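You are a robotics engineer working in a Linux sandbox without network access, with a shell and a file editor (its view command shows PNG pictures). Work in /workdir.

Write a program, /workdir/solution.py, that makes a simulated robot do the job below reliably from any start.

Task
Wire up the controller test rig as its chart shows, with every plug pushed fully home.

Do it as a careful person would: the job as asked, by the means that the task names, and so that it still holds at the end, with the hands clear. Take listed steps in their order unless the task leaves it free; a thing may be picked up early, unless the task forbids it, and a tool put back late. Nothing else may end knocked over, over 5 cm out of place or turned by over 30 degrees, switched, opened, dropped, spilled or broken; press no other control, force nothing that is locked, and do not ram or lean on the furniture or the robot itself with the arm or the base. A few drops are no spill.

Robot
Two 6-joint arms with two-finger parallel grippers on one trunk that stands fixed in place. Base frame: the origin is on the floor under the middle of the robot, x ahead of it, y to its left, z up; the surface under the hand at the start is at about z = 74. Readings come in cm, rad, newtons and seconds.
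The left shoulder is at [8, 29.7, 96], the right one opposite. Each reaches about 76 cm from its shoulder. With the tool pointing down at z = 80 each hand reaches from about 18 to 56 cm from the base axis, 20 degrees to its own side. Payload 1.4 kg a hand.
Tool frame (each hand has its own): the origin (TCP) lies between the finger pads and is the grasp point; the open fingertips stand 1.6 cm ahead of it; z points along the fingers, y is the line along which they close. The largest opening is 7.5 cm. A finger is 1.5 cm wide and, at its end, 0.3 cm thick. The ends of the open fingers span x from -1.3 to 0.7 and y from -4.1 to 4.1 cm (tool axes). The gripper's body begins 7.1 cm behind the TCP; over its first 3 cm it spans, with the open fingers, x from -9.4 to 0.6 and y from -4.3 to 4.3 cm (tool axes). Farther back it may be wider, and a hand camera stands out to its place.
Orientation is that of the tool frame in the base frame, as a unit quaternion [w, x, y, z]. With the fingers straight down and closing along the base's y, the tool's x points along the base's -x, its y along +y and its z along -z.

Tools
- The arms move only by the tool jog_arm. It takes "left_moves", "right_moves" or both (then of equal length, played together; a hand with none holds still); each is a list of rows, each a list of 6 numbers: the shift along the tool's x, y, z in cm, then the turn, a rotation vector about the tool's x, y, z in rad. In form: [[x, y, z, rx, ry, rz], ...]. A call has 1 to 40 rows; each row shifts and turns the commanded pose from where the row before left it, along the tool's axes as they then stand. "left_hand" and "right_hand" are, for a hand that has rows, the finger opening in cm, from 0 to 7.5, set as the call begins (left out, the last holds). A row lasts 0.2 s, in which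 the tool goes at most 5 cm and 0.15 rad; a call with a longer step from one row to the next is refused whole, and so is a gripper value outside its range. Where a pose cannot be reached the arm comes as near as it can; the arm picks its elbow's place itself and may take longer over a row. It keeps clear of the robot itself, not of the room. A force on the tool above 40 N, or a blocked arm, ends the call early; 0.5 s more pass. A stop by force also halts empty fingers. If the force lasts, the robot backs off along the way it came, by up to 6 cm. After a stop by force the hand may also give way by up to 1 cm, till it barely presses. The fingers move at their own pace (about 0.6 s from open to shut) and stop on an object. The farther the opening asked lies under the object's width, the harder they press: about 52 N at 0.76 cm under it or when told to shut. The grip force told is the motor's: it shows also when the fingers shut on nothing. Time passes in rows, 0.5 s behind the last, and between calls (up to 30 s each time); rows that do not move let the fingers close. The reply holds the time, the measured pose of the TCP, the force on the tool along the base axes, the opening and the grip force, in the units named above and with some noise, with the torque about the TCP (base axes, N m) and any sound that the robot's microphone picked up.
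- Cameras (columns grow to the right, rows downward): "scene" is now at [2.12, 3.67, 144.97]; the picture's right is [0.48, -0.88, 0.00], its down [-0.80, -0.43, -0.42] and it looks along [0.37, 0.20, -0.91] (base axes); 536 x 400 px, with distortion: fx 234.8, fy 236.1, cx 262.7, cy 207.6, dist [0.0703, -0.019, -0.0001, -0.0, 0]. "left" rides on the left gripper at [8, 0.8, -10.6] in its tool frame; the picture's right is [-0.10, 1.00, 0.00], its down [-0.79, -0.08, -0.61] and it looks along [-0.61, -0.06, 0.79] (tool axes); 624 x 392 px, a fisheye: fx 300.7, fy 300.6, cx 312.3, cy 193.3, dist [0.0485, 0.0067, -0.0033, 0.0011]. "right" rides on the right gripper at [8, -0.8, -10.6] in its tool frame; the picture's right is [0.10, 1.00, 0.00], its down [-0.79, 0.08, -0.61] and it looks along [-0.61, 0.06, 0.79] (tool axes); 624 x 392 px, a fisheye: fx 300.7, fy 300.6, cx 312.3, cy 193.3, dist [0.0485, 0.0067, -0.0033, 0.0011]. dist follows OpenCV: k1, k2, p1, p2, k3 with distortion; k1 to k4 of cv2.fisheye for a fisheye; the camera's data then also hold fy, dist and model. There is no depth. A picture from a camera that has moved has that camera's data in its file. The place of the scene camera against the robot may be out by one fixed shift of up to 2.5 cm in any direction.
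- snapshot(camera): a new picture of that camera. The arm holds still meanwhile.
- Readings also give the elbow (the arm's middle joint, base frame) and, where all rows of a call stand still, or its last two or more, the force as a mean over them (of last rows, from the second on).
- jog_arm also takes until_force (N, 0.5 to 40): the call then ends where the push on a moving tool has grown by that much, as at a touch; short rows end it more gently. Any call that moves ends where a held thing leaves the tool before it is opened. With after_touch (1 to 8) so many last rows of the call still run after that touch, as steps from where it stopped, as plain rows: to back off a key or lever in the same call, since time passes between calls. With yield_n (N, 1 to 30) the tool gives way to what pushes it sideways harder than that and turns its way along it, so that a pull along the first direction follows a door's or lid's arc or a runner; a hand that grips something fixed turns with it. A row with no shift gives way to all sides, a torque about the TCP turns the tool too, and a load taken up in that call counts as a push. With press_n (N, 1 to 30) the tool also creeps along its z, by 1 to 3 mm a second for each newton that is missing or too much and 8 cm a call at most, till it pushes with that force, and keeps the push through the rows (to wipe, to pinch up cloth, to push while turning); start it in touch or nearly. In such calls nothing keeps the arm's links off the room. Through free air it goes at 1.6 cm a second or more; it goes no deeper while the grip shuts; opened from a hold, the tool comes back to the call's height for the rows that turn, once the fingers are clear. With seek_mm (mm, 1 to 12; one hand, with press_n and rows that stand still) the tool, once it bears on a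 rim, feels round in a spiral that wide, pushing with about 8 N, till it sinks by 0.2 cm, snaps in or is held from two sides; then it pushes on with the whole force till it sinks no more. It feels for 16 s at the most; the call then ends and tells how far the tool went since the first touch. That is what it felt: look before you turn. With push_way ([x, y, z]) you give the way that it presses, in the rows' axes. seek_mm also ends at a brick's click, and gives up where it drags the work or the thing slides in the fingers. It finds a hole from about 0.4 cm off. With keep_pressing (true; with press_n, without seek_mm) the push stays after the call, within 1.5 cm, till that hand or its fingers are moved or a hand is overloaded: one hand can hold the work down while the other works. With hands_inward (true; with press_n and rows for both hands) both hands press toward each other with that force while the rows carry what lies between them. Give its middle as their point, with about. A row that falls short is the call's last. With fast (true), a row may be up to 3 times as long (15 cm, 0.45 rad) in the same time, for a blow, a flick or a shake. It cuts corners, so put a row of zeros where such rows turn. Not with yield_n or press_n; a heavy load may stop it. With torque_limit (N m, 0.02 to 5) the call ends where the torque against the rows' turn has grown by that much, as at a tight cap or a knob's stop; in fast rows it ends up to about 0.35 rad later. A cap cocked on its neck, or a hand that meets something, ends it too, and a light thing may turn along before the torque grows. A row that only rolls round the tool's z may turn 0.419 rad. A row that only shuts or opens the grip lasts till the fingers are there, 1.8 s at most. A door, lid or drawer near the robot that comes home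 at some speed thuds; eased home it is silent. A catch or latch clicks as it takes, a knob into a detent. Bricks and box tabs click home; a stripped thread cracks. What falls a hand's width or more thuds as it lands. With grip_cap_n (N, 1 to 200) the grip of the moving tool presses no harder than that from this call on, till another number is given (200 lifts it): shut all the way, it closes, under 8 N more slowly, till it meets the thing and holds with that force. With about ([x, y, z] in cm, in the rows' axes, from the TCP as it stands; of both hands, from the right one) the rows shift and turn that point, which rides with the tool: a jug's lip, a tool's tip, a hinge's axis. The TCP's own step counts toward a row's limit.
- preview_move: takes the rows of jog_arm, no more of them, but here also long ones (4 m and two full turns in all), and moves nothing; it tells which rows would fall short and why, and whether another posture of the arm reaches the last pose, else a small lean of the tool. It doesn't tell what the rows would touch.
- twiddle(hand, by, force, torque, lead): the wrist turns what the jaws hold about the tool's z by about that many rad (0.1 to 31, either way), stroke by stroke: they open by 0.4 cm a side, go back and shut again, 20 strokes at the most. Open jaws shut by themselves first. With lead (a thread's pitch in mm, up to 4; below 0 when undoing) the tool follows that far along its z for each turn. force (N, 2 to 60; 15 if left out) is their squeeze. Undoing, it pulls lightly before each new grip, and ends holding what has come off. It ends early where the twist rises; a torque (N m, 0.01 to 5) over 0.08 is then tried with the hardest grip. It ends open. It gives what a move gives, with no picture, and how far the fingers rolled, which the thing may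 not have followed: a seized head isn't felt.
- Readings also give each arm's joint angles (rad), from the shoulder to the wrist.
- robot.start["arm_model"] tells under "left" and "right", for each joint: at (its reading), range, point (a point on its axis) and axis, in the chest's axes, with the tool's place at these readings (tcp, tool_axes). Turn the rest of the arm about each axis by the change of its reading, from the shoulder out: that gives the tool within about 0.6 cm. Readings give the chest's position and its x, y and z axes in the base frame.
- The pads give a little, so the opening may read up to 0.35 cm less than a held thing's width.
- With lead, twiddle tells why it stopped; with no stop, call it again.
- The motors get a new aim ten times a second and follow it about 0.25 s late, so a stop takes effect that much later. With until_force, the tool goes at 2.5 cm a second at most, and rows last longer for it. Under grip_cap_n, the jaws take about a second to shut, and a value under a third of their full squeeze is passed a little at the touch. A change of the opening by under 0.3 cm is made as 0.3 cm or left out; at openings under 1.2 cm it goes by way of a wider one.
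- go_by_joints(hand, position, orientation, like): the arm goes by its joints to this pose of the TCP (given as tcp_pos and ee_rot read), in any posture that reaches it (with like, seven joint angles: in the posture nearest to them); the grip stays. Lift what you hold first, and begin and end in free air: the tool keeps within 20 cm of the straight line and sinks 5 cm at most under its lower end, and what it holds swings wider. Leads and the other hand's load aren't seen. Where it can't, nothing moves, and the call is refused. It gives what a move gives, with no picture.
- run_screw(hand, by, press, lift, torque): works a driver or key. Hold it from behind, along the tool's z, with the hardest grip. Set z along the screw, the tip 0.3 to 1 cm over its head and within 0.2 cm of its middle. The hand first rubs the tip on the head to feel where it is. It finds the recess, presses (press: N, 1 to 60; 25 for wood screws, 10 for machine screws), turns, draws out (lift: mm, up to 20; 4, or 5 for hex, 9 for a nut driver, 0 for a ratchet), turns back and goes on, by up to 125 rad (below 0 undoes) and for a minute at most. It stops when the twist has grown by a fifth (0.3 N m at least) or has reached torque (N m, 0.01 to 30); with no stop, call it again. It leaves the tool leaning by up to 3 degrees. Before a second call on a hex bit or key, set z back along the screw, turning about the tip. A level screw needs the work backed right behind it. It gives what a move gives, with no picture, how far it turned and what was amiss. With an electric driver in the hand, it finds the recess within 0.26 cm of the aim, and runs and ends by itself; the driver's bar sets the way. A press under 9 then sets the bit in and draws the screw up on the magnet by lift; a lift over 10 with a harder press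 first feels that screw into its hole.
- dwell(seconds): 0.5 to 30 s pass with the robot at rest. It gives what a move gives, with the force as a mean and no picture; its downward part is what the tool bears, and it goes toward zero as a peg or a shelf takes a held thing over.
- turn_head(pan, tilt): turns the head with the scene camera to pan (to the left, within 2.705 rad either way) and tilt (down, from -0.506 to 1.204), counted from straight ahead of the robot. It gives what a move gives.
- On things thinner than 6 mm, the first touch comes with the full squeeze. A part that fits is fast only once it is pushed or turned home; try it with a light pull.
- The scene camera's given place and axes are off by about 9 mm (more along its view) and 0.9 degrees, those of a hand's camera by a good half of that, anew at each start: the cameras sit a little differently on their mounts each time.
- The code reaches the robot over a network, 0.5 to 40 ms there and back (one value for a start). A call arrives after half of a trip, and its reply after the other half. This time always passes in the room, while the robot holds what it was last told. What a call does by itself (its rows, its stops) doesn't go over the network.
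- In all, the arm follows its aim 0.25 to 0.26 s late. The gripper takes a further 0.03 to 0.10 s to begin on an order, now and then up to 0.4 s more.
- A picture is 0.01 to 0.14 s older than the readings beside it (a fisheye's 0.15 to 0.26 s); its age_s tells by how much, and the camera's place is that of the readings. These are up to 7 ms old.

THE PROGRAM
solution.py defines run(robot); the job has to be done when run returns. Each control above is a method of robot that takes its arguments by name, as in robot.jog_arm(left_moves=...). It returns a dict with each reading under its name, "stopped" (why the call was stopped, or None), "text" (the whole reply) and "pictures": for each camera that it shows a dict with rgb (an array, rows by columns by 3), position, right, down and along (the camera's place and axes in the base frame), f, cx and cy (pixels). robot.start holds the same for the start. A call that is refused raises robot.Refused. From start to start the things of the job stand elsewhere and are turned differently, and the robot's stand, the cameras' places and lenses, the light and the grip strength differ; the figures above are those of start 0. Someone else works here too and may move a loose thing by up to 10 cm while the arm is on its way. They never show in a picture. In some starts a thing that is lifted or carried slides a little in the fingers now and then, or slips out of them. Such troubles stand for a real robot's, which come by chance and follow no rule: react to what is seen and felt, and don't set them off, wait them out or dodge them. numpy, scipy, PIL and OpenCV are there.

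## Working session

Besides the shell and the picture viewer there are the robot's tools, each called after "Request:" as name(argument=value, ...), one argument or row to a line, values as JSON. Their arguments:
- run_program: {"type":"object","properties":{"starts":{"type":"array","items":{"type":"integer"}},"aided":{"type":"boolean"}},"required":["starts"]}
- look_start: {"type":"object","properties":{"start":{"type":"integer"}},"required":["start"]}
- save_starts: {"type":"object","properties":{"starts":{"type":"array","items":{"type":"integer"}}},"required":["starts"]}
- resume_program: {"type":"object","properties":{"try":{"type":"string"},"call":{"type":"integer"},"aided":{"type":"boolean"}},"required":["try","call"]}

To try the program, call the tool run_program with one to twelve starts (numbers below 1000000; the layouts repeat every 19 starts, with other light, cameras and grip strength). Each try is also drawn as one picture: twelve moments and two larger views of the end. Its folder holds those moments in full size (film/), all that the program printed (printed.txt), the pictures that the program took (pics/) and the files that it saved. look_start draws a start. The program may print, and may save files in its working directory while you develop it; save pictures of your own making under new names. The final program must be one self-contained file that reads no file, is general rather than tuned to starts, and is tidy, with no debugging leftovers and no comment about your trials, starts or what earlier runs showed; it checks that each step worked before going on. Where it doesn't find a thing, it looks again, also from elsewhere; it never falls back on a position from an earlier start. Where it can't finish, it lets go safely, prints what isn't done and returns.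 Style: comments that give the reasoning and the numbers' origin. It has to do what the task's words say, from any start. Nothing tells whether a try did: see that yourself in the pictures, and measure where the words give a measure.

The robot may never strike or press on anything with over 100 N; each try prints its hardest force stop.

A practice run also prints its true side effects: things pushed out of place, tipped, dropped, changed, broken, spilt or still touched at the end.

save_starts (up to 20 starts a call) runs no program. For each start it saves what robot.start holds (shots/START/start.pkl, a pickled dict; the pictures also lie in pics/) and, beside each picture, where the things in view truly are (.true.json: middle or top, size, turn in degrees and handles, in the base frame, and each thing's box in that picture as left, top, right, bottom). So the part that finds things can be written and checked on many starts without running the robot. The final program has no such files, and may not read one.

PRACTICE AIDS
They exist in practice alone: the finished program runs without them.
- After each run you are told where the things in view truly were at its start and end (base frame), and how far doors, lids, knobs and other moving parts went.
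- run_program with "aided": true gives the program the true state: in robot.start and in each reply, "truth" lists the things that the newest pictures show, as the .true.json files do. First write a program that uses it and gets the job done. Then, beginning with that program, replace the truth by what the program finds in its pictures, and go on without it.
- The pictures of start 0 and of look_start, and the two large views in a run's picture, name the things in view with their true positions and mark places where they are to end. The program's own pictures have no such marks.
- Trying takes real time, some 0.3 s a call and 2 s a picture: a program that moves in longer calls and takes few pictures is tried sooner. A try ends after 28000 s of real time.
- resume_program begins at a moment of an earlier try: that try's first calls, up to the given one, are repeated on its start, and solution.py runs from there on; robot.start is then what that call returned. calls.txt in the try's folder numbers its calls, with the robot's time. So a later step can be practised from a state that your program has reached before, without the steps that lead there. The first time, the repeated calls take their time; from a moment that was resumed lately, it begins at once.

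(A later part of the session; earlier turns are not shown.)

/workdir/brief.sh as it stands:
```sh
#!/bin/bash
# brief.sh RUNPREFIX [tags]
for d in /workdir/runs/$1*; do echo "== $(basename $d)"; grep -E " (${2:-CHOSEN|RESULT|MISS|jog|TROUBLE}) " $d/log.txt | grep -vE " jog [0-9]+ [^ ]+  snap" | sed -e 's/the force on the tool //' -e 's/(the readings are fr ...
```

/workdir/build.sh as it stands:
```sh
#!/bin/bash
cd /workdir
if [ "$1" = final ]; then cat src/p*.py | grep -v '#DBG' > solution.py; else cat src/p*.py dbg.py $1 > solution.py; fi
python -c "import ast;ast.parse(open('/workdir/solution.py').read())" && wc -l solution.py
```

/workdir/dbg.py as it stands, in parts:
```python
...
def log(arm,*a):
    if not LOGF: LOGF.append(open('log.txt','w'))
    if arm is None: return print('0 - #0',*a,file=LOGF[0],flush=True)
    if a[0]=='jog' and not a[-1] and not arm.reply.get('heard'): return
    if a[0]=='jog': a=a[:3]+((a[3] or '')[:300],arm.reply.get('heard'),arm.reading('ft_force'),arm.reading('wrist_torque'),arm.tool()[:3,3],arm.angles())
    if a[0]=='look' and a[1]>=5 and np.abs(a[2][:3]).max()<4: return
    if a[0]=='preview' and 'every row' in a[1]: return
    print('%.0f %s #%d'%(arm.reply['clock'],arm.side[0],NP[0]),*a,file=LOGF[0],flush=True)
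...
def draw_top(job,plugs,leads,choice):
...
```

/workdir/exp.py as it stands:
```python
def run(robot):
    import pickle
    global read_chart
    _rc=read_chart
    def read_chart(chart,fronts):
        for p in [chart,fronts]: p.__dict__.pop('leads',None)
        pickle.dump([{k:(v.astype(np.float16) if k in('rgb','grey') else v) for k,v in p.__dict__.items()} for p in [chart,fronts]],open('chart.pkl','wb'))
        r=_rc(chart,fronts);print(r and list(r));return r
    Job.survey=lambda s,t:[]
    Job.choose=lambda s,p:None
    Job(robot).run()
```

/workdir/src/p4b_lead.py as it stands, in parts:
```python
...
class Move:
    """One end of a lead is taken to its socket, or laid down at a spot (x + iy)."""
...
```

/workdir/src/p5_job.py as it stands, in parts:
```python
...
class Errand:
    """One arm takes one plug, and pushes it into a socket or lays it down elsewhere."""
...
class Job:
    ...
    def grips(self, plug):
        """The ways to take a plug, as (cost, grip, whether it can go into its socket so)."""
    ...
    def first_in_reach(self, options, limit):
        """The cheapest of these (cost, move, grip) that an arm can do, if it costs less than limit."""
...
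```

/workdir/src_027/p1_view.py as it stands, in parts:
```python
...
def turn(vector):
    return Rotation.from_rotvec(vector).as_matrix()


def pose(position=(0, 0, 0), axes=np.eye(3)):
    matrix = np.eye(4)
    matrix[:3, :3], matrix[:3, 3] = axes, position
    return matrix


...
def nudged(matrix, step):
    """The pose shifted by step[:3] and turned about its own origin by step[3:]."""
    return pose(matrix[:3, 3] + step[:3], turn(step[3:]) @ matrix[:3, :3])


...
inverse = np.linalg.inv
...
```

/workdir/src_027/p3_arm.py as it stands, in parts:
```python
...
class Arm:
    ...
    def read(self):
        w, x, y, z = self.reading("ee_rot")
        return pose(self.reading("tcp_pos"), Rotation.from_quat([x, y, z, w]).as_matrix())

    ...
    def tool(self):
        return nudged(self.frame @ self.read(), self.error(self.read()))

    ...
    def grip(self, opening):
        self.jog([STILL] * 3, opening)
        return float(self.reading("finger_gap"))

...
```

Request:
run_program(
  starts=[49,50,51,52,53,54,55,56,63],
)

```text
start 49: the program ran to its end; ended at 573 s after 380 calls; force stops 0; side effects: none; picture: runs/029_start49/film.png
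truly, at the start (base frame, cm): green lead middle [25.0, 28.3, 74.2]; green audio plug middle [32.4, 37.7, 74.5], turned -61.0 degrees; green audio plug middle [36.9, 29.7, 74.5], turned -61.0 degrees; yellow lead middle [32.4, 25.9, 74.7]; yellow slim data plug middle [44.0, 25.7, 74.5], turned -115.0 degrees; yellow wide data plug middle [40.2, 17.3, 74.5], turned -115.0 degrees; red lead middle [27.1, 2.7, 74.2]; red barrel plug middle [35.9, 10.6, 74.6], turned -71.0 degrees; red barrel plug middle [38.9, 1.9, 74.6], turned -71.0 degrees; blue lead middle [29.9, -14.6, 74.2]; blue video plug middle [38.6, -6.7, 74.6], turned -71.0 degrees; blue video plug middle [41.6, -15.3, 74.6], turned -71.0 degrees; door lever middle [8.9, 52.2, 102.1], turned to -0.0 degrees (shut 0.0, open 40.0); stick module carton middle [37.0, -28.6, 75.0], turned -90.0 degrees; battery carton middle [46.0, -28.6, 74.9], turned -90.0 degrees; spares box left side middle [29.0, -37.2, 74.1], turned to 0.0 degrees (shut 90.0, open 0.0)
truly, at the end (base frame, cm): green lead middle [36.4, 30.8, 75.6]; green audio plug middle [47.1, 38.0, 77.2], turned -90.0 degrees; green audio plug middle [47.1, 23.7, 77.2], turned -90.0 degrees; yellow lead middle [36.7, 23.0, 75.8]; yellow slim data plug middle [46.7, 31.7, 77.2], turned -90.0 degrees; yellow wide data plug middle [46.8, 14.5, 77.2], turned -90.0 degrees; red lead middle [36.2, 3.9, 75.5]; red barrel plug middle [46.9, 9.9, 77.2], turned -90.0 degrees; red barrel plug middle [46.9, -2.1, 77.2], turned -90.0 degrees; blue lead middle [36.5, -2.5, 75.6]; blue video plug middle [46.8, 5.3, 77.2], turned -90.0 degrees; blue video plug middle [46.8, -10.5, 77.2], turned -91.0 degrees; stick module carton middle [37.0, -28.6, 75.0],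 turned -90.0 degrees; battery carton middle [46.0, -28.6, 74.9], turned -90.0 degrees; door lever middle [8.9, 52.2, 102.1], turned to -0.0 degrees (shut 0.0, open 40.0); spares box left back ear middle [37.3, -37.2, 74.1], turned to 0.0 degrees (shut 90.0, open 0.0)
truly, parts that move: door lever turns from 0 (shut) to 40 (open) degrees: -0 at the start, -0 to -0 on the way, -0 at the end; spares box left side turns from 90 (shut) to 0 (open) degrees: 0 at the start, 0 to 0 on the way, 0 at the end; spares box left back ear turns from 90 (shut) to 0 (open) degrees: 0 at the start, 0 to 0 on the way, 0 at the end; spares box left lid wing turns from 90 (shut) to 0 (open) degrees: 0 at the start, 0 to 0 on the way, 0 at the end
All plugs are home.

start 50: the program ran to its end; ended at 739 s after 496 calls; force stops 0; side effects: none; picture: runs/029_start50/film.png
truly, at the start (base frame, cm): green lead middle [31.0, 40.4, 74.2]; green audio plug middle [38.9, 49.5, 74.5], turned -63.0 degrees; green audio plug middle [43.0, 41.3, 74.5], turned -63.0 degrees; yellow lead middle [28.6, 29.5, 74.4]; yellow slim data plug middle [39.4, 35.0, 74.5], turned -80.0 degrees; yellow wide data plug middle [39.2, 26.1, 74.5], turned -82.0 degrees; red lead middle [30.3, 20.3, 74.3]; red barrel plug middle [42.0, 18.3, 74.6], turned -121.0 degrees; red barrel plug middle [37.1, 10.8, 74.6], turned -121.0 degrees; blue lead middle [32.5, 4.7, 74.2]; blue video plug middle [43.2, 9.8, 74.6], turned -87.0 degrees; blue video plug middle [43.6, 0.6, 74.6], turned -87.0 degrees; spares box middle [29.0, -38.0, 74.1], turned -90.0 degrees; spares box back wall middle [37.3, -38.0, 74.1], turned to -0.0 degrees (shut 90.0, open 0.0); spares box left side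 middle [29.0, -27.2, 74.1], turned to 0.0 degrees (shut 90.0, open 0.0); spares box left back ear middle [37.3, -27.2, 74.1], turned to 0.0 degrees (shut 90.0, open 0.0)
truly, at the end (base frame, cm): green lead middle [36.4, 40.7, 75.6]; green audio plug middle [47.1, 48.0, 77.2], turned -89.0 degrees; green audio plug middle [47.1, 33.7, 77.2], turned -90.0 degrees; yellow lead middle [36.6, 33.1, 75.7]; yellow slim data plug middle [46.7, 41.7, 77.2], turned -90.0 degrees; yellow wide data plug middle [46.9, 24.5, 77.2], turned -90.0 degrees; red lead middle [36.2, 14.0, 75.6]; red barrel plug middle [46.9, 19.9, 77.2], turned -90.0 degrees; red barrel plug middle [46.9, 7.9, 77.2], turned -90.0 degrees; blue lead middle [36.5, 7.5, 75.6]; blue video plug middle [46.8, 15.3, 77.2], turned -90.0 degrees; blue video plug middle [46.8, -0.5, 77.2], turned -90.0 degrees; stick module carton middle [37.0, -18.6, 75.0], turned -90.0 degrees; battery carton middle [46.0, -18.6, 74.9], turned -90.0 degrees; spares box left back ear middle [37.3, -27.2, 74.1], turned to 0.0 degrees (shut 90.0, open 0.0); spares box left side middle [29.0, -27.2, 74.1], turned to 0.0 degrees (shut 90.0, open 0.0)
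truly, parts that move: spares box back wall turns from 90 (shut) to 0 (open) degrees: -0 at the start, -0 to -0 on the way, -0 at the end; spares box left side turns from 90 (shut) to 0 (open) degrees: 0 at the start, 0 to 0 on the way, 0 at the end; spares box left back ear turns from 90 (shut) to 0 (open) degrees: 0 at the start, 0 to 0 on the way, 0 at the end; door lever turns from 0 (shut) to 40 (open) degrees: -0 at the start, -0 to -0 on the way, -0 at the end; spares box left lid wing turns from 90 (shut) to 0 (open) degrees: 0 at the start, 0 to 0 on the way, 0 at the end
All plugs are home.

start 51: the program ran to its end; ended at 619 s after 398 calls; force stops 0; side effects: none; picture: runs/029_start51/film.png
truly, at the start (base frame, cm): green lead middle [25.1, 37.2, 74.2]; green audio plug middle [36.8, 40.3, 74.5], turned -98.0 degrees; green audio plug middle [35.5, 31.2, 74.5], turned -98.0 degrees; yellow lead middle [32.4, 20.4, 74.2]; yellow slim data plug middle [42.2, 26.8, 74.5], turned -80.0 degrees; yellow wide data plug middle [43.9, 17.8, 74.5], turned -80.0 degrees; red lead middle [27.2, 15.0, 74.4]; red barrel plug middle [38.9, 13.9, 74.6], turned -118.0 degrees; red barrel plug middle [34.6, 5.6, 74.6], turned -120.0 degrees; blue lead middle [26.7, -8.2, 74.2]; blue video plug middle [36.0, -0.9, 74.6], turned -75.0 degrees; blue video plug middle [38.3, -9.8, 74.6], turned -75.0 degrees; door lever middle [8.9, 52.2, 102.1], turned to -0.0 degrees (shut 0.0, open 40.0); stick module carton middle [37.0, -28.6, 75.0], turned -90.0 degrees; battery carton middle [46.0, -28.6, 74.9], turned -90.0 degrees; spares box left side middle [29.0, -37.2, 74.1], turned to 0.0 degrees (shut 90.0, open 0.0)
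truly, at the end (base frame, cm): green lead middle [36.4, 30.8, 75.6]; green audio plug middle [47.1, 38.0, 77.2], turned -90.0 degrees; green audio plug middle [47.1, 23.7, 77.2], turned -90.0 degrees; yellow lead middle [36.6, 23.1, 75.5]; yellow slim data plug middle [46.7, 31.7, 77.2], turned -90.0 degrees; yellow wide data plug middle [46.8, 14.5, 77.1], turned -90.0 degrees; red lead middle [36.2, 3.8, 75.6]; red barrel plug middle [46.8, 9.9, 77.2], turned -90.0 degrees; red barrel plug middle [46.9, -2.1, 77.2], turned -90.0 degrees; blue lead middle [36.4, -2.8, 75.4]; blue video plug middle [46.7, 5.2, 77.1], turned -88.0 degrees; blue video plug middle [46.8, -10.5, 77.2], turned -90.0 degrees; stick module carton middle [37.0, -28.6, 75.0], turned -90.0 degrees; battery carton middle [46.0, -28.6, 74.9], turned -90.0 degrees; door lever middle [8.9, 52.2, 102.1], turned to -0.0 degrees (shut 0.0, open 40.0); spares box left back ear middle [37.3, -37.2, 74.1], turned to 0.0 degrees (shut 90.0, open 0.0)
truly, parts that move: door lever turns from 0 (shut) to 40 (open) degrees: -0 at the start, -0 to -0 on the way, -0 at the end; spares box left side turns from 90 (shut) to 0 (open) degrees: 0 at the start, 0 to 0 on the way, 0 at the end; spares box left back ear turns from 90 (shut) to 0 (open) degrees: 0 at the start, 0 to 0 on the way, 0 at the end; spares box left lid wing turns from 90 (shut) to 0 (open) degrees: 0 at the start, 0 to 0 on the way, 0 at the end
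All plugs are home.

start 52: the program ran to its end; ended at 705 s after 462 calls; force stops 0; side effects: none; picture: runs/029_start52/film.png
truly, at the start (base frame, cm): green lead middle [31.7, 40.3, 74.2]; green audio plug middle [43.5, 42.3, 74.5], turned -103.0 degrees; green audio plug middle [41.5, 33.3, 74.5], turned -103.0 degrees; yellow lead middle [25.6, 21.7, 74.4]; yellow slim data plug middle [36.9, 26.3, 74.5], turned -90.0 degrees; yellow wide data plug middle [35.8, 16.7, 74.6], turned -89.0 degrees; red lead middle [32.5, 15.2, 74.2]; red barrel plug middle [43.7, 19.1, 74.6], turned -94.0 degrees; red barrel plug middle [43.1, 10.0, 74.6], turned -94.0 degrees; blue lead middle [29.4, -12.1, 74.2]; blue video plug middle [37.1, -3.2, 74.6], turned -64.0 degrees; blue video plug middle [41.1, -11.5, 74.6], turned -64.0 degrees; door lever middle [8.9, 52.2, 102.1], turned to -0.0 degrees (shut 0.0, open 40.0); stick module carton middle [37.0, -28.6, 75.0], turned -90.0 degrees; battery carton middle [46.0, -28.6, 74.9], turned -90.0 degrees; spares box left side middle [29.0, -37.2, 74.1], turned to 0.0 degrees (shut 90.0, open 0.0)
truly, at the end (base frame, cm): green lead middle [36.4, 30.8, 75.6]; green audio plug middle [47.1, 38.0, 77.2], turned -90.0 degrees; green audio plug middle [47.1, 23.7, 77.2], turned -90.0 degrees; yellow lead middle [36.7, 23.0, 75.5]; yellow slim data plug middle [46.7, 31.7, 77.2], turned -89.0 degrees; yellow wide data plug middle [46.8, 14.5, 77.1], turned -90.0 degrees; red lead middle [36.2, 3.7, 75.6]; red barrel plug middle [46.9, 9.9, 77.2], turned -89.0 degrees; red barrel plug middle [46.9, -2.1, 77.2], turned -90.0 degrees; blue lead middle [36.5, -2.6, 75.5]; blue video plug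 middle [46.8, 5.2, 77.2], turned -88.0 degrees; blue video plug middle [46.8, -10.5, 77.2], turned -91.0 degrees; stick module carton middle [37.0, -28.6, 75.0], turned -90.0 degrees; battery carton middle [46.0, -28.6, 74.9], turned -90.0 degrees; door lever middle [8.9, 52.2, 102.1], turned to -0.0 degrees (shut 0.0, open 40.0); spares box left back ear middle [37.3, -37.2, 74.1], turned to 0.0 degrees (shut 90.0, open 0.0)
truly, parts that move: door lever turns from 0 (shut) to 40 (open) degrees: -0 at the start, -0 to -0 on the way, -0 at the end; spares box left side turns from 90 (shut) to 0 (open) degrees: 0 at the start, 0 to 0 on the way, 0 at the end; spares box left back ear turns from 90 (shut) to 0 (open) degrees: 0 at the start, 0 to 0 on the way, 0 at the end; spares box left lid wing turns from 90 (shut) to 0 (open) degrees: 0 at the start, 0 to 0 on the way, 0 at the end
All plugs are home.

start 53: the program ran to its end; ended at 637 s after 423 calls; force stops 0; side effects: none; picture: runs/029_start53/film.png
truly, at the start (base frame, cm): green lead middle [24.5, 22.9, 74.3]; green audio plug middle [33.2, 31.2, 74.5], turned -68.0 degrees; green audio plug middle [36.4, 23.4, 74.6], turned -66.0 degrees; yellow lead middle [30.0, 23.7, 74.3]; yellow slim data plug middle [40.9, 27.5, 74.5], turned -94.0 degrees; yellow wide data plug middle [40.6, 18.3, 74.5], turned -92.0 degrees; red lead middle [26.8, 11.3, 74.2]; red barrel plug middle [38.5, 12.9, 74.6], turned -105.0 degrees; red barrel plug middle [36.1, 4.0, 74.6], turned -105.0 degrees; blue lead middle [31.4, -6.0, 74.2]; blue video plug middle [42.8, -2.8, 74.6], turned -97.0 degrees; blue video plug middle [41.6, -11.9, 74.6], turned -97.0 degrees; door lever middle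 [8.9, 52.2, 102.1], turned to -0.0 degrees (shut 0.0, open 40.0); stick module carton middle [37.0, -28.6, 75.0], turned -90.0 degrees; battery carton middle [46.0, -28.6, 74.9], turned -90.0 degrees; spares box left side middle [29.0, -37.2, 74.1], turned to 0.0 degrees (shut 90.0, open 0.0)
truly, at the end (base frame, cm): green lead middle [36.4, 30.7, 75.6]; green audio plug middle [47.1, 38.0, 77.2], turned -90.0 degrees; green audio plug middle [47.1, 23.7, 77.2], turned -90.0 degrees; yellow lead middle [36.7, 23.0, 75.5]; yellow slim data plug middle [46.7, 31.7, 77.2], turned -90.0 degrees; yellow wide data plug middle [46.8, 14.5, 77.2], turned -90.0 degrees; red lead middle [36.2, 3.8, 75.6]; red barrel plug middle [46.9, 9.9, 77.2], turned -90.0 degrees; red barrel plug middle [46.9, -2.1, 77.2], turned -90.0 degrees; blue lead middle [36.5, -2.7, 75.5]; blue video plug middle [46.8, 5.3, 77.2], turned -89.0 degrees; blue video plug middle [46.8, -10.5, 77.2], turned -90.0 degrees; stick module carton middle [37.0, -28.6, 75.0], turned -90.0 degrees; battery carton middle [46.0, -28.6, 74.9], turned -90.0 degrees; door lever middle [8.9, 52.2, 102.1], turned to -0.0 degrees (shut 0.0, open 40.0); spares box left back ear middle [37.3, -37.2, 74.1], turned to 0.0 degrees (shut 90.0, open 0.0)
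truly, parts that move: door lever turns from 0 (shut) to 40 (open) degrees: -0 at the start, -0 to -0 on the way, -0 at the end; spares box left side turns from 90 (shut) to 0 (open) degrees: 0 at the start, 0 to 0 on the way, 0 at the end; spares box left back ear turns from 90 (shut) to 0 (open) degrees: 0 at the start, 0 to 0 on the way, 0 at the end; spares box left lid wing turns from 90 (shut) to 0 (open) degrees: 0 at the start, 0 to 0 on the way, 0 at the end
All plugs are home.

start 54: the program ran to its end; ended at 677 s after 435 calls; force stops 0; side effects: none; picture: runs/029_start54/film.png
truly, at the start (base frame, cm): green lead middle [30.3, 41.5, 74.2]; green audio plug middle [42.1, 39.6, 74.5], turned -122.0 degrees; green audio plug middle [37.3, 31.8, 74.5], turned -122.0 degrees; yellow lead middle [26.7, 16.5, 74.3]; yellow slim data plug middle [34.5, 25.2, 74.5], turned -65.0 degrees; yellow wide data plug middle [38.5, 16.9, 74.5], turned -64.0 degrees; red lead middle [26.6, 10.3, 74.3]; red barrel plug middle [38.2, 11.5, 74.6], turned -109.0 degrees; red barrel plug middle [35.8, 2.6, 74.6], turned -107.0 degrees; blue lead middle [27.5, -14.5, 74.2]; blue video plug middle [35.7, -6.1, 74.6], turned -67.0 degrees; blue video plug middle [39.3, -14.6, 74.6], turned -67.0 degrees; door lever middle [8.9, 52.2, 102.1], turned to -0.0 degrees (shut 0.0, open 40.0); stick module carton middle [37.0, -28.6, 75.0], turned -90.0 degrees; battery carton middle [46.0, -28.6, 74.9], turned -90.0 degrees; spares box left side middle [29.0, -37.2, 74.1], turned to 0.0 degrees (shut 90.0, open 0.0)
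truly, at the end (base frame, cm): green lead middle [36.4, 31.0, 75.6]; green audio plug middle [47.1, 38.0, 77.2], turned -90.0 degrees; green audio plug middle [47.1, 23.7, 77.2], turned -90.0 degrees; yellow lead middle [36.6, 23.0, 75.6]; yellow slim data plug middle [46.7, 31.7, 77.2], turned -89.0 degrees; yellow wide data plug middle [46.7, 14.5, 77.2], turned -90.0 degrees; red lead middle [36.2, 4.0, 75.6]; red barrel plug middle [46.9, 9.9, 77.2], turned -90.0 degrees; red barrel plug middle [46.9, -2.1, 77.2], turned -90.0 degrees; blue lead middle [36.4, -2.5, 75.6]; blue video plug middle [46.8, 5.3, 77.2], turned -89.0 degrees; blue video plug middle [46.8, -10.5, 77.2], turned -91.0 degrees; stick module carton middle [37.0, -28.6, 75.0], turned -90.0 degrees; battery carton middle [46.0, -28.6, 74.9], turned -90.0 degrees; door lever middle [8.9, 52.2, 102.1], turned to -0.0 degrees (shut 0.0, open 40.0); spares box left back ear middle [37.3, -37.2, 74.1], turned to 0.0 degrees (shut 90.0, open 0.0)
truly, parts that move: door lever turns from 0 (shut) to 40 (open) degrees: -0 at the start, -0 to -0 on the way, -0 at the end; spares box left side turns from 90 (shut) to 0 (open) degrees: 0 at the start, 0 to 0 on the way, 0 at the end; spares box left back ear turns from 90 (shut) to 0 (open) degrees: 0 at the start, 0 to 0 on the way, 0 at the end; spares box left lid wing turns from 90 (shut) to 0 (open) degrees: 0 at the start, 0 to 0 on the way, 0 at the end
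All plugs are home.

start 55: the program ran to its end; ended at 714 s after 494 calls; force stops 0; side effects: none; picture: runs/029_start55/film.png
truly, at the start (base frame, cm): green lead middle [25.8, 31.9, 74.2]; green audio plug middle [36.4, 37.6, 74.5], turned -84.0 degrees; green audio plug middle [37.3, 28.5, 74.5], turned -84.0 degrees; yellow lead middle [23.7, 17.5, 74.2]; yellow slim data plug middle [35.8, 23.5, 74.5], turned -75.0 degrees; yellow wide data plug middle [32.9, 13.2, 74.5], turned -83.0 degrees; red lead middle [26.5, 6.2, 74.2]; red barrel plug middle [36.8, 8.8, 74.6], turned -105.0 degrees; red barrel plug middle [37.8, 0.9, 74.6], turned -96.0 degrees; blue lead middle [30.7, -7.0, 74.2]; blue video plug middle [42.5, -6.7, 74.6], turned -112.0 degrees; blue video plug middle [39.2, -15.2, 74.6], turned -112.0 degrees; spares box left side middle [29.0, -37.2, 74.1], turned to 0.0 degrees (shut 90.0, open 0.0); spares box left back ear middle [37.3, -37.2, 74.1], turned to 0.0 degrees (shut 90.0, open 0.0); stick module carton middle [37.0, -28.6, 75.0], turned -90.0 degrees; spares box left front ear middle [20.5, -37.2, 74.1], turned to -0.0 degrees (shut 90.0, open 0.0)
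truly, at the end (base frame, cm): green lead middle [36.4, 30.8, 75.6]; green audio plug middle [47.1, 38.0, 77.2], turned -90.0 degrees; green audio plug middle [47.1, 23.7, 77.2], turned -90.0 degrees; yellow lead middle [36.6, 23.1, 75.5]; yellow slim data plug middle [46.7, 31.7, 77.2], turned -89.0 degrees; yellow wide data plug middle [46.8, 14.5, 77.1], turned -89.0 degrees; red lead middle [36.2, 3.8, 75.4]; red barrel plug middle [46.8, 9.9, 77.2], turned -90.0 degrees; red barrel plug middle [46.8, -2.1, 77.1], turned -91.0 degrees; blue lead middle [36.5, -2.6, 75.7]; blue video plug middle [46.8, 5.3, 77.2], turned -90.0 degrees; blue video plug middle [46.8, -10.5, 77.2], turned -91.0 degrees; stick module carton middle [37.0, -28.6, 75.0], turned -90.0 degrees; battery carton middle [46.0, -28.6, 74.9], turned -90.0 degrees; door lever middle [8.9, 52.2, 102.1], turned to -0.0 degrees (shut 0.0, open 40.0); spares box left back ear middle [37.3, -37.2, 74.1], turned to 0.0 degrees (shut 90.0, open 0.0)
truly, parts that move: spares box left side turns from 90 (shut) to 0 (open) degrees: 0 at the start, 0 to 0 on the way, 0 at the end; spares box left back ear turns from 90 (shut) to 0 (open) degrees: 0 at the start, 0 to 0 on the way, 0 at the end; spares box left front ear turns from 90 (shut) to 0 (open) degrees: -0 at the start, -0 to -0 on the way, -0 at the end; door lever turns from 0 (shut) to 40 (open) degrees: -0 at the start, -0 to -0 on the way, -0 at the end; spares box left lid wing turns from 90 (shut) to 0 (open) degrees: 0 at the start, 0 to 0 on the way, 0 at the end
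yellow lead: the right arm did not get where it was sent
All plugs are home.

start 56: the program ran to its end; ended at 579 s after 387 calls; force stops 0; side effects: none; picture: runs/029_start56/film.png
truly, at the start (base frame, cm): green lead middle [24.9, 32.6, 74.4]; green audio plug middle [36.2, 37.3, 74.5], turned -89.0 degrees; green audio plug middle [35.8, 27.7, 74.5], turned -91.0 degrees; yellow lead middle [30.5, 25.6, 74.2]; yellow slim data plug middle [42.0, 27.7, 74.5], turned -106.0 degrees; yellow wide data plug middle [40.0, 18.5, 74.5], turned -103.0 degrees; red lead middle [28.7, 2.0, 74.2]; red barrel plug middle [38.0, 9.2, 74.6], turned -75.0 degrees; red barrel plug middle [40.4, 0.3, 74.6], turned -75.0 degrees; blue lead middle [31.3, -9.0, 74.2]; blue video plug middle [42.1, -4.3, 74.6], turned -90.0 degrees; blue video plug middle [42.1, -13.5, 74.6], turned -90.0 degrees; spares box left side middle [29.0, -37.2, 74.1], turned to 0.0 degrees (shut 90.0, open 0.0); spares box left back ear middle [37.3, -37.2, 74.1], turned to 0.0 degrees (shut 90.0, open 0.0); stick module carton middle [37.0, -28.6, 75.0], turned -90.0 degrees; spares box middle [29.0, -48.0, 74.1], turned -90.0 degrees
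truly, at the end (base frame, cm): green lead middle [36.4, 30.8, 75.7]; green audio plug middle [47.1, 38.0, 77.2], turned -90.0 degrees; green audio plug middle [47.1, 23.7, 77.2], turned -90.0 degrees; yellow lead middle [36.6, 23.1, 75.5]; yellow slim data plug middle [46.6, 31.7, 77.2], turned -88.0 degrees; yellow wide data plug middle [46.8, 14.5, 77.2], turned -90.0 degrees; red lead middle [36.2, 4.1, 75.6]; red barrel plug middle [46.9, 9.9, 77.2], turned -89.0 degrees; red barrel plug middle [46.9, -2.1, 77.2], turned -90.0 degrees; blue lead middle [36.5, -2.6, 75.6]; blue video plug middle [46.8, 5.3, 77.2], turned -90.0 degrees; blue video plug middle [46.8, -10.5, 77.2], turned -90.0 degrees; stick module carton middle [37.0, -28.6, 75.0], turned -90.0 degrees; battery carton middle [46.0, -28.6, 74.9], turned -90.0 degrees; door lever middle [8.9, 52.2, 102.1], turned to -0.0 degrees (shut 0.0, open 40.0); spares box left back ear middle [37.3, -37.2, 74.1], turned to 0.0 degrees (shut 90.0, open 0.0)
truly, parts that move: spares box left side turns from 90 (shut) to 0 (open) degrees: 0 at the start, 0 to 0 on the way, 0 at the end; spares box left back ear turns from 90 (shut) to 0 (open) degrees: 0 at the start, 0 to 0 on the way, 0 at the end; door lever turns from 0 (shut) to 40 (open) degrees: -0 at the start, -0 to -0 on the way, -0 at the end; spares box left lid wing turns from 90 (shut) to 0 (open) degrees: 0 at the start, 0 to 0 on the way, 0 at the end
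All plugs are home.

start 63: the program ran to its end; ended at 620 s after 408 calls; force stops 0; side effects: none; picture: runs/029_start63/film.png
truly, at the start (base frame, cm): green lead middle [29.2, 37.3, 74.2]; green audio plug middle [39.3, 43.9, 74.5], turned -79.0 degrees; green audio plug middle [41.0, 34.9, 74.5], turned -79.0 degrees; yellow lead middle [30.4, 22.4, 74.2]; yellow slim data plug middle [39.1, 30.2, 74.5], turned -71.0 degrees; yellow wide data plug middle [42.2, 21.5, 74.5], turned -71.0 degrees; red lead middle [29.4, 6.7, 74.2]; red barrel plug middle [38.1, 14.6, 74.6], turned -71.0 degrees; red barrel plug middle [41.2, 5.9, 74.6], turned -71.0 degrees; blue lead middle [31.3, -6.0, 74.2]; blue video plug middle [40.9, 0.9, 74.6], turned -77.0 degrees; blue video plug middle [42.9, -8.0, 74.6], turned -77.0 degrees; door lever middle [8.9, 57.2, 102.1], turned to -0.0 degrees (shut 0.0, open 40.0); stick module carton middle [37.0, -23.6, 75.0], turned -90.0 degrees; battery carton middle [46.0, -23.6, 74.9], turned -90.0 degrees; spares box left side middle [29.0, -32.2, 74.1], turned to 0.0 degrees (shut 90.0, open 0.0)
truly, at the end (base frame, cm): green lead middle [36.4, 35.9, 75.6]; green audio plug middle [47.1, 43.0, 77.2], turned -90.0 degrees; green audio plug middle [47.1, 28.7, 77.2], turned -90.0 degrees; yellow lead middle [36.7, 28.2, 75.6]; yellow slim data plug middle [46.7, 36.7, 77.2], turned -90.0 degrees; yellow wide data plug middle [46.8, 19.5, 77.1], turned -90.0 degrees; red lead middle [36.2, 9.0, 75.6]; red barrel plug middle [46.9, 14.9, 77.2], turned -90.0 degrees; red barrel plug middle [46.9, 2.9, 77.2], turned -90.0 degrees; blue lead middle [36.4, 2.4, 75.7]; blue video plug middle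 [46.8, 10.3, 77.2], turned -90.0 degrees; blue video plug middle [46.7, -5.5, 77.2], turned -91.0 degrees; stick module carton middle [37.0, -23.6, 75.0], turned -90.0 degrees; battery carton middle [46.0, -23.6, 74.9], turned -90.0 degrees; door lever middle [8.9, 57.2, 102.1], turned to -0.0 degrees (shut 0.0, open 40.0); spares box left back ear middle [37.3, -32.2, 74.1], turned to 0.0 degrees (shut 90.0, open 0.0)
truly, parts that move: door lever turns from 0 (shut) to 40 (open) degrees: -0 at the start, -0 to -0 on the way, -0 at the end; spares box left side turns from 90 (shut) to 0 (open) degrees: 0 at the start, 0 to 0 on the way, 0 at the end; spares box left back ear turns from 90 (shut) to 0 (open) degrees: 0 at the start, 0 to 0 on the way, 0 at the end; spares box left front ear turns from 90 (shut) to 0 (open) degrees: -0 at the start, -0 to -0 on the way, -0 at the end; spares box left lid wing turns from 90 (shut) to 0 (open) degrees: 0 at the start, 0 to 0 on the way, 0 at the end
All plugs are home.
```

```bash
cd /workdir; cp -r src src_029; W=220 ./brief.sh 029 "MISS|jog|TROUBLE|SHORT|pull"; grep -B12 -A6 "TROUBLE" runs/029_start55/log.txt | cut -c1-330
```

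```text
== 029_start49
== 029_start50
== 029_start51
== 029_start52
== 029_start53
== 029_start54
== 029_start55
364 r #100 jog 14 None out of reach None [0.7 0.9 0.1] [-0.01  0.11  0.06] [-16.32  -1.7   -0.47] [1.14 0.84 1.54 0.35 2.08 0.85]
364 r #100 MISS [0. 0. 0. 0. 0. 0.] [-0.61  0.04 -1.98 -0.02 -1.95 -1.88] [-16.32  -1.7   -0.47] [1.14 0.84 1.54 0.35 2.08 0.85]
364 r #100 TROUBLE the right arm did not get where it was sent
365 r #100 jog 2 None out of reach None [ 0.   1.1 -1.2] [-0.03  0.06  0.03] [-16.31  -1.7   -0.49] [1.14 0.84 1.54 0.35 2.08 0.85]
== 029_start56
== 029_start63
345 l #97 preview left hand would fall short: row 6, 7 (row 6: the arm would meet the robot's body; short by 0.7 cm and 0.0 rad; no clear posture reaches the last pose from here; it does with the tool turned by [-0.175
345 l #97 preview left hand would fall short: row 6, 7 (row 6: the arm would meet the robot's body; short by 1.1 cm and 0.0 rad; no clear posture reaches the last pose from here; it does with the tool turned by [-0.052
345 l #97 preview left hand would fall short: row 7, 8 (row 7: the arm would meet the robot's body; short by 1.0 cm and 0.0 rad; no clear posture reaches the last pose from here; it does with the tool turned by [-0.052
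351 r #97 CHOSEN wide PAD 2 cost 4.0 room 3.00 False shed 0.0 40 1.9 0 False 
356 r #98 confirm 17 0.8 [-1.07 -0.92 -0.09  0.27 -0.14 -0.77]
356 r #98 refit 17 0.88 [-0.13 -0.67 -0.93  0.09  0.94 -0.68]
360 r #99 refit 14 1.0 [ 0.02 -0.09  0.04 -0.34  1.7  -0.05]
360 r #99 hover 1.7 [ 0.44  0.06 -0.05]
363 r #100 refit 15 1.0 [-0.04  0.15 -0.17  0.15 -0.18  0.29]
363 r #100 hover 1.7 [ 0.27 -0.12 -0.3 ]
364 r #100 jog 14 None out of reach None [0.7 0.9 0.1] [-0.01  0.11  0.06] [-16.32  -1.7   -0.47] [1.14 0.84 1.54 0.35 2.08 0.85]
364 r #100 MISS [0. 0. 0. 0. 0. 0.] [-0.61  0.04 -1.98 -0.02 -1.95 -1.88] [-16.32  -1.7   -0.47] [1.14 0.84 1.54 0.35 2.08 0.85]
364 r #100 TROUBLE the right arm did not get where it was sent
365 r #100 jog 2 None out of reach None [ 0.   1.1 -1.2] [-0.03  0.06  0.03] [-16.31  -1.7   -0.49] [1.14 0.84 1.54 0.35 2.08 0.85]
378 l #104 check HEADSET 0.0 [0. 0. 0.]
378 l #104 check AUDIO 0.0 [0. 0. 0.]
378 l #104 check DATA 0.0 [0. 0. 0.]
378 l #104 check PAD 2 0.0 [0. 0. 0.]
378 l #104 check POWER 1.0 [-0.09  0.02  0.  ]
```

```bash
cd /workdir; python - <<'E'
import glob,re
n=0
for d in sorted(glob.glob('runs/02[0-9]*')):
    try: L=open(d+'/log.txt').read().split('\n')
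    except: continue
    for l in L:
        m=re.search(r' confirm (\d+) ([\d.]+) \[(.*)\]',l)
        if m:
            n+=1;v=[float(x) for x in m[3].split()]
            if float(m[2])<.55 or max(map(abs,v[:2]))>4: print(d,l[:110])
        if 'TROUBLE' in l and d>'runs/021': print('   ',d,l[:110])
print(n)
E
```

```text
runs/020_start16 1002 l #269 confirm 8 0.46 [-1.71  1.1   0.02  0.2   0.09 14.71]
    runs/021_start19 604 l #170 TROUBLE the plug is no longer where it was seen
    runs/021_start19 638 l #178 TROUBLE the plug is no longer where it was seen
    runs/021_start19 700 l #196 TROUBLE with this grip the hand would meet the rig
    runs/021_start29 694 l #190 TROUBLE the plug did not go home in DATA
    runs/021_start30 187 l #51 TROUBLE with this grip the hand would meet the rig
    runs/025_start20 440 l #121 TROUBLE the plug did not go home in VIDEO
    runs/025_start25 539 l #148 TROUBLE with this grip the hand would meet the rig
    runs/025_start25 598 l #165 TROUBLE with this grip the hand would meet the rig
    runs/025_start25 738 l #206 TROUBLE with this grip the hand would meet the rig
    runs/025_start25 890 l #249 TROUBLE with this grip the hand would meet the rig
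    runs/025_start25 1003 l #281 TROUBLE with this grip the hand would meet the rig
    runs/025_start25 1111 l #313 TROUBLE with this grip the hand would meet the rig
    runs/025_start25 1252 l #353 TROUBLE with this grip the hand would meet the rig
    runs/025_start25 1354 l #383 TROUBLE with this grip the hand would meet the rig
    runs/026_start28 662 l #177 TROUBLE the plug is no longer where it was seen
runs/026_start28 685 l #182 confirm 13 0.28 [-0.12 -2.72 -0.    0.05 -0.04 -2.  ]
    runs/026_start28 701 l #186 TROUBLE the fingers did not shut on the plug alone
runs/026_start28 725 l #191 confirm 11 0.46 [-0.81 -5.49  0.01 -0.02 -0.08  0.46]
runs/026_start28 783 l #207 confirm 9 0.49 [-1.4  -1.53  0.01 -0.04 -0.12  2.18]
runs/026_start28 832 l #220 confirm 15 0.17 [ 3.51 -4.97  0.01 -0.05 -0.2   0.49]
    runs/026_start28 832 l #220 TROUBLE the plug is no longer where it was seen
runs/026_start28 855 l #225 confirm 12 0.52 [ 1.49 -4.77  0.01 -0.04 -0.02  6.27]
    runs/026_start28 874 l #231 TROUBLE the fingers did not shut on the plug alone
runs/026_start28 899 l #236 confirm 13 0.28 [ 2.56 -5.01  0.   -0.07 -0.1   5.32]
    runs/026_start28 899 l #236 TROUBLE the plug is no longer where it was seen
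runs/026_start28 923 l #241 confirm 12 0.52 [ 1.67 -4.51  0.01 -0.01 -0.03  7.66]
    runs/026_start28 938 l #246 TROUBLE the fingers did not shut on the plug alone
runs/026_start28 964 l #251 confirm 15 0.4 [ 1.23 -1.02  0.01  0.01 -0.19 11.56]
    runs/026_start28 975 l #254 TROUBLE the plug is no longer where it was seen
runs/026_start28 998 l #259 confirm 12 0.44 [ 1.   -1.37  0.01  0.   -0.01 12.37]
    runs/026_start28 1009 l #262 TROUBLE the plug is no longer where it was seen
runs/026_start28 1032 l #267 confirm 12 0.38 [ 0.56 -2.02  0.    0.01  0.01  9.61]
    runs/026_start28 1032 l #267 TROUBLE the plug is no longer where it was seen
runs/026_start28 1055 l #272 confirm 12 0.32 [ 1.58 -4.19  0.   -0.07 -0.1   4.43]
    runs/026_start28 1055 l #272 TROUBLE the plug is no longer where it was seen
runs/026_start28 1079 l #277 confirm 12 0.53 [ 1.61 -4.76  0.01 -0.02 -0.06  8.16]
    runs/026_start28 1098 l #283 TROUBLE the fingers did not shut on the plug alone
runs/026_start28 1123 l #288 confirm 12 0.35 [ 2.21 -1.23  0.   -0.06 -0.09 13.21]
    runs/026_start28 1123 l #288 TROUBLE the plug is no longer where it was seen
runs/026_start28 1147 l #293 confirm 12 0.51 [ 1.33 -4.39  0.01  0.01  0.02  7.86]
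    runs/026_start28 1168 l #300 TROUBLE the fingers did not shut on the plug alone
runs/026_start28 1194 l #305 confirm 12 0.42 [ 1.01 -4.37 -0.   -0.11 -0.06  6.56]
    runs/026_start28 1194 l #305 TROUBLE the plug is no longer where it was seen
runs/026_start28 1217 l #310 confirm 12 0.46 [ 0.99 -4.32 -0.01 -0.15 -0.09  6.47]
    runs/026_start28 1232 l #314 TROUBLE the fingers did not shut on the plug alone
runs/026_start28 1256 l #319 confirm 11 0.76 [ 0.15 -4.01 -0.02 -0.17 -0.04  7.01]
    runs/026_start28 1271 l #323 TROUBLE the fingers did not shut on the plug alone
runs/026_start28 1296 l #328 confirm 11 0.54 [-0.59 -4.59 -0.02 -0.2  -0.04  6.6 ]
    runs/026_start28 1310 l #333 TROUBLE the fingers did not shut on the plug alone
runs/026_start28 1335 l #338 confirm 10 0.4 [-0.88 -5.44  0.   -0.05  0.05  5.63]
runs/026_start28 1376 l #349 confirm 15 0.29 [ 3.41 -7.94 -0.01 -0.03 -0.05  6.39]
    runs/026_start28 1376 l #349 TROUBLE the plug is no longer where it was seen
runs/026_start31 525 l #141 confirm 8 0.48 [-0.92 -1.24  0.    0.15  0.03  4.45]
    runs/026_start34 544 l #151 TROUBLE with this grip the hand would meet the rig
    runs/026_start36 492 l #139 TROUBLE with this grip the hand would meet the rig
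runs/027_start28 1006 l #274 confirm 10 0.31 [-2.36  1.24 -0.   -0.02  0.01 20.47]
    runs/027_start28 1021 l #278 TROUBLE the fingers did not shut on the plug alone
runs/027_start47 585 l #156 confirm 5 0.1 [ -2.54  -2.13  -0.     0.05  -0.01 -15.04]
runs/029_start54 312 l #82 confirm 11 0.51 [-1.27 -0.29 -0.    0.13  0.12  3.45]
    runs/029_start55 364 r #100 TROUBLE the right arm did not get where it was sent
521
```

```bash
cd /workdir; python - <<'E'
import glob,re,collections,numpy as np
G=collections.defaultdict(list)
for d in sorted(glob.glob('runs/0[12][0-9]*')):
    try: L=open(d+'/log.txt').read().split('\n')
    except: continue
    s=[l for l in L if ' SURVEY ' in l]
    if not s: continue
    P=sorted((m[0],float(m[2]),float(m[1]),float(m[3])) for m in re.findall(r'(\w+)\(([-\d.]+),([-\d.]+),([-+\d]+)\)',s[0]))
    if len(P)==8: G[int(d.split('start')[1])%19].append((d[5:],np.array([p[1:3] for p in P])))
for k in sorted(G):
    med=np.median([p for _,p in G[k]],0)
    print(k,' '.join('%s:%.1f'%(d.replace('_start','/'),np.abs(p-med).max()) for d,p in G[k]))
E
```

```text
0 015/0:0.1 017/0:0.1 020/0:0.1 021/19:0.2 028/38:0.1
1 017/1:0.2 025/20:0.0 028/39:0.1
2 017/2:0.1 025/21:0.0 028/40:0.1
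3 015/3:0.1 017/3:0.1 020/3:0.0 025/22:0.1 028/41:0.1
4 020/4:0.3 025/23:0.1 028/42:0.1
5 015/5:0.1 020/5:0.1 021/24:0.0 028/43:0.0
6 025/25:0.2 026/44:0.1 029/63:0.1
7 020/7:0.1 021/26:0.1 028/45:0.2
8 013/8:0.1 015/8:0.1 025/27:0.0 028/46:0.1
9 026/28:0.1 027/28:0.0 027/47:0.1 027/66:0.1 028/85:0.0
10 021/29:0.1 028/48:0.1
11 021/30:0.1 029/49:0.1
12 026/31:0.1 029/50:0.1
13 026/32:0.1 029/51:0.1
14 026/33:0.0 029/52:0.1
15 026/34:0.1 029/53:0.1
16 020/16:0.1 021/35:0.1 029/54:0.1
17 026/36:0.1 029/55:0.1
18 026/37:0.1 029/56:0.1
```

```bash
cd /workdir; cat > stress.py <<'E'
# practice only: injected troubles
RNG=[None];LEFT={}
def rng(arm):
    if RNG[0] is None: RNG[0]=np.random.default_rng(int(abs(arm.first_picture.rgb.sum()))%100000+SEED)
    return RNG[0]
def chance(arm,key):
    p,n=RATES.get(key,(0,0))
    if LEFT.setdefault(key,n)>0 and rng(arm).random()<p:
        LEFT[key]-=1;return True
_watch=Errand.watch
def watch(self,picture=None):
    a=self.arm
    if picture is None and self.held is not None:
        w=a.tool()@self.held
        if w[0,3]+self.kind.tip<-.4 and w[2,3]>-1.5:
            if chance(a,'drop'):
                log(a,'INJECT drop',w[:3,3]);a.grip(self.grip.width+1.2);a.grip(0)
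            elif chance(a,'slide'):
                s=rng(a).uniform(-1,1,3)*[.45,.25,.15];log(a,'INJECT slide',s)
                c=pose([-self.grip.back,0,0])
                self.held=self.held@c@pose([s[0],0,s[1]],turn([0,s[2],0]))@inverse(c)
    return _watch(self,picture)
Errand.watch=watch
_survey=Job.survey
def survey(self,thorough):
    plugs=_survey(self,thorough);a=self.arms[0]
    if plugs and chance(a,'moved'):
        s=rng(a).uniform(-1,1,2)*[4,9]*rng(a).choice([.2,1]);c=rng(a).choice([p.kind.colour for p in plugs]);log(a,'INJECT moved',c,s)
        self.fake=(c,s)
    return plugs
Job.survey=survey
_do=Job.do
def do(self,errand,move):
    if getattr(self,'fake',None):
        s=self.fake[1];self.fake=None;p=errand.plug.pose
        errand.plug.pose=nudged(p,[np.clip(p[0,3]+s[0],-13,-4)-p[0,3],np.clip(p[1,3]+s[1],-26,24)-p[1,3],0,0,0,0])
    return _do(self,errand,move)
Job.do=do
_choose=Job.choose
def choose(self,plugs):
    a=self.arms[0]
    if plugs and chance(a,'shuffle'):
        leads=self.leads(plugs);opts=[]
        for p in plugs:
            if p.socket: continue
            lead=next(l for l in leads if p in l.ends)
            for _ in range(2):
                m=Move(lead,lead.ends.index(p),complex(rng(a).uniform(-13,-5),np.clip(p.pose[1,3]+rng(a).uniform(-8,8),-28,26)))
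                r=rng(a).uniform(0,5)
                opts+=[(r+c+m.looping,m,g) for c,g,f in self.grips(p) if not f]
        c=self.first_in_reach(opts,99)
        if c:
            log(a,'INJECT shuffle');draw_top(self,plugs,leads,c);return c
    return _choose(self,plugs)
Job.choose=choose
E
(echo "SEED=0;RATES={'drop':(.08,3)}"; cat stress.py) > exp.py; ./build.sh exp.py
```

```text
1825 solution.py
```

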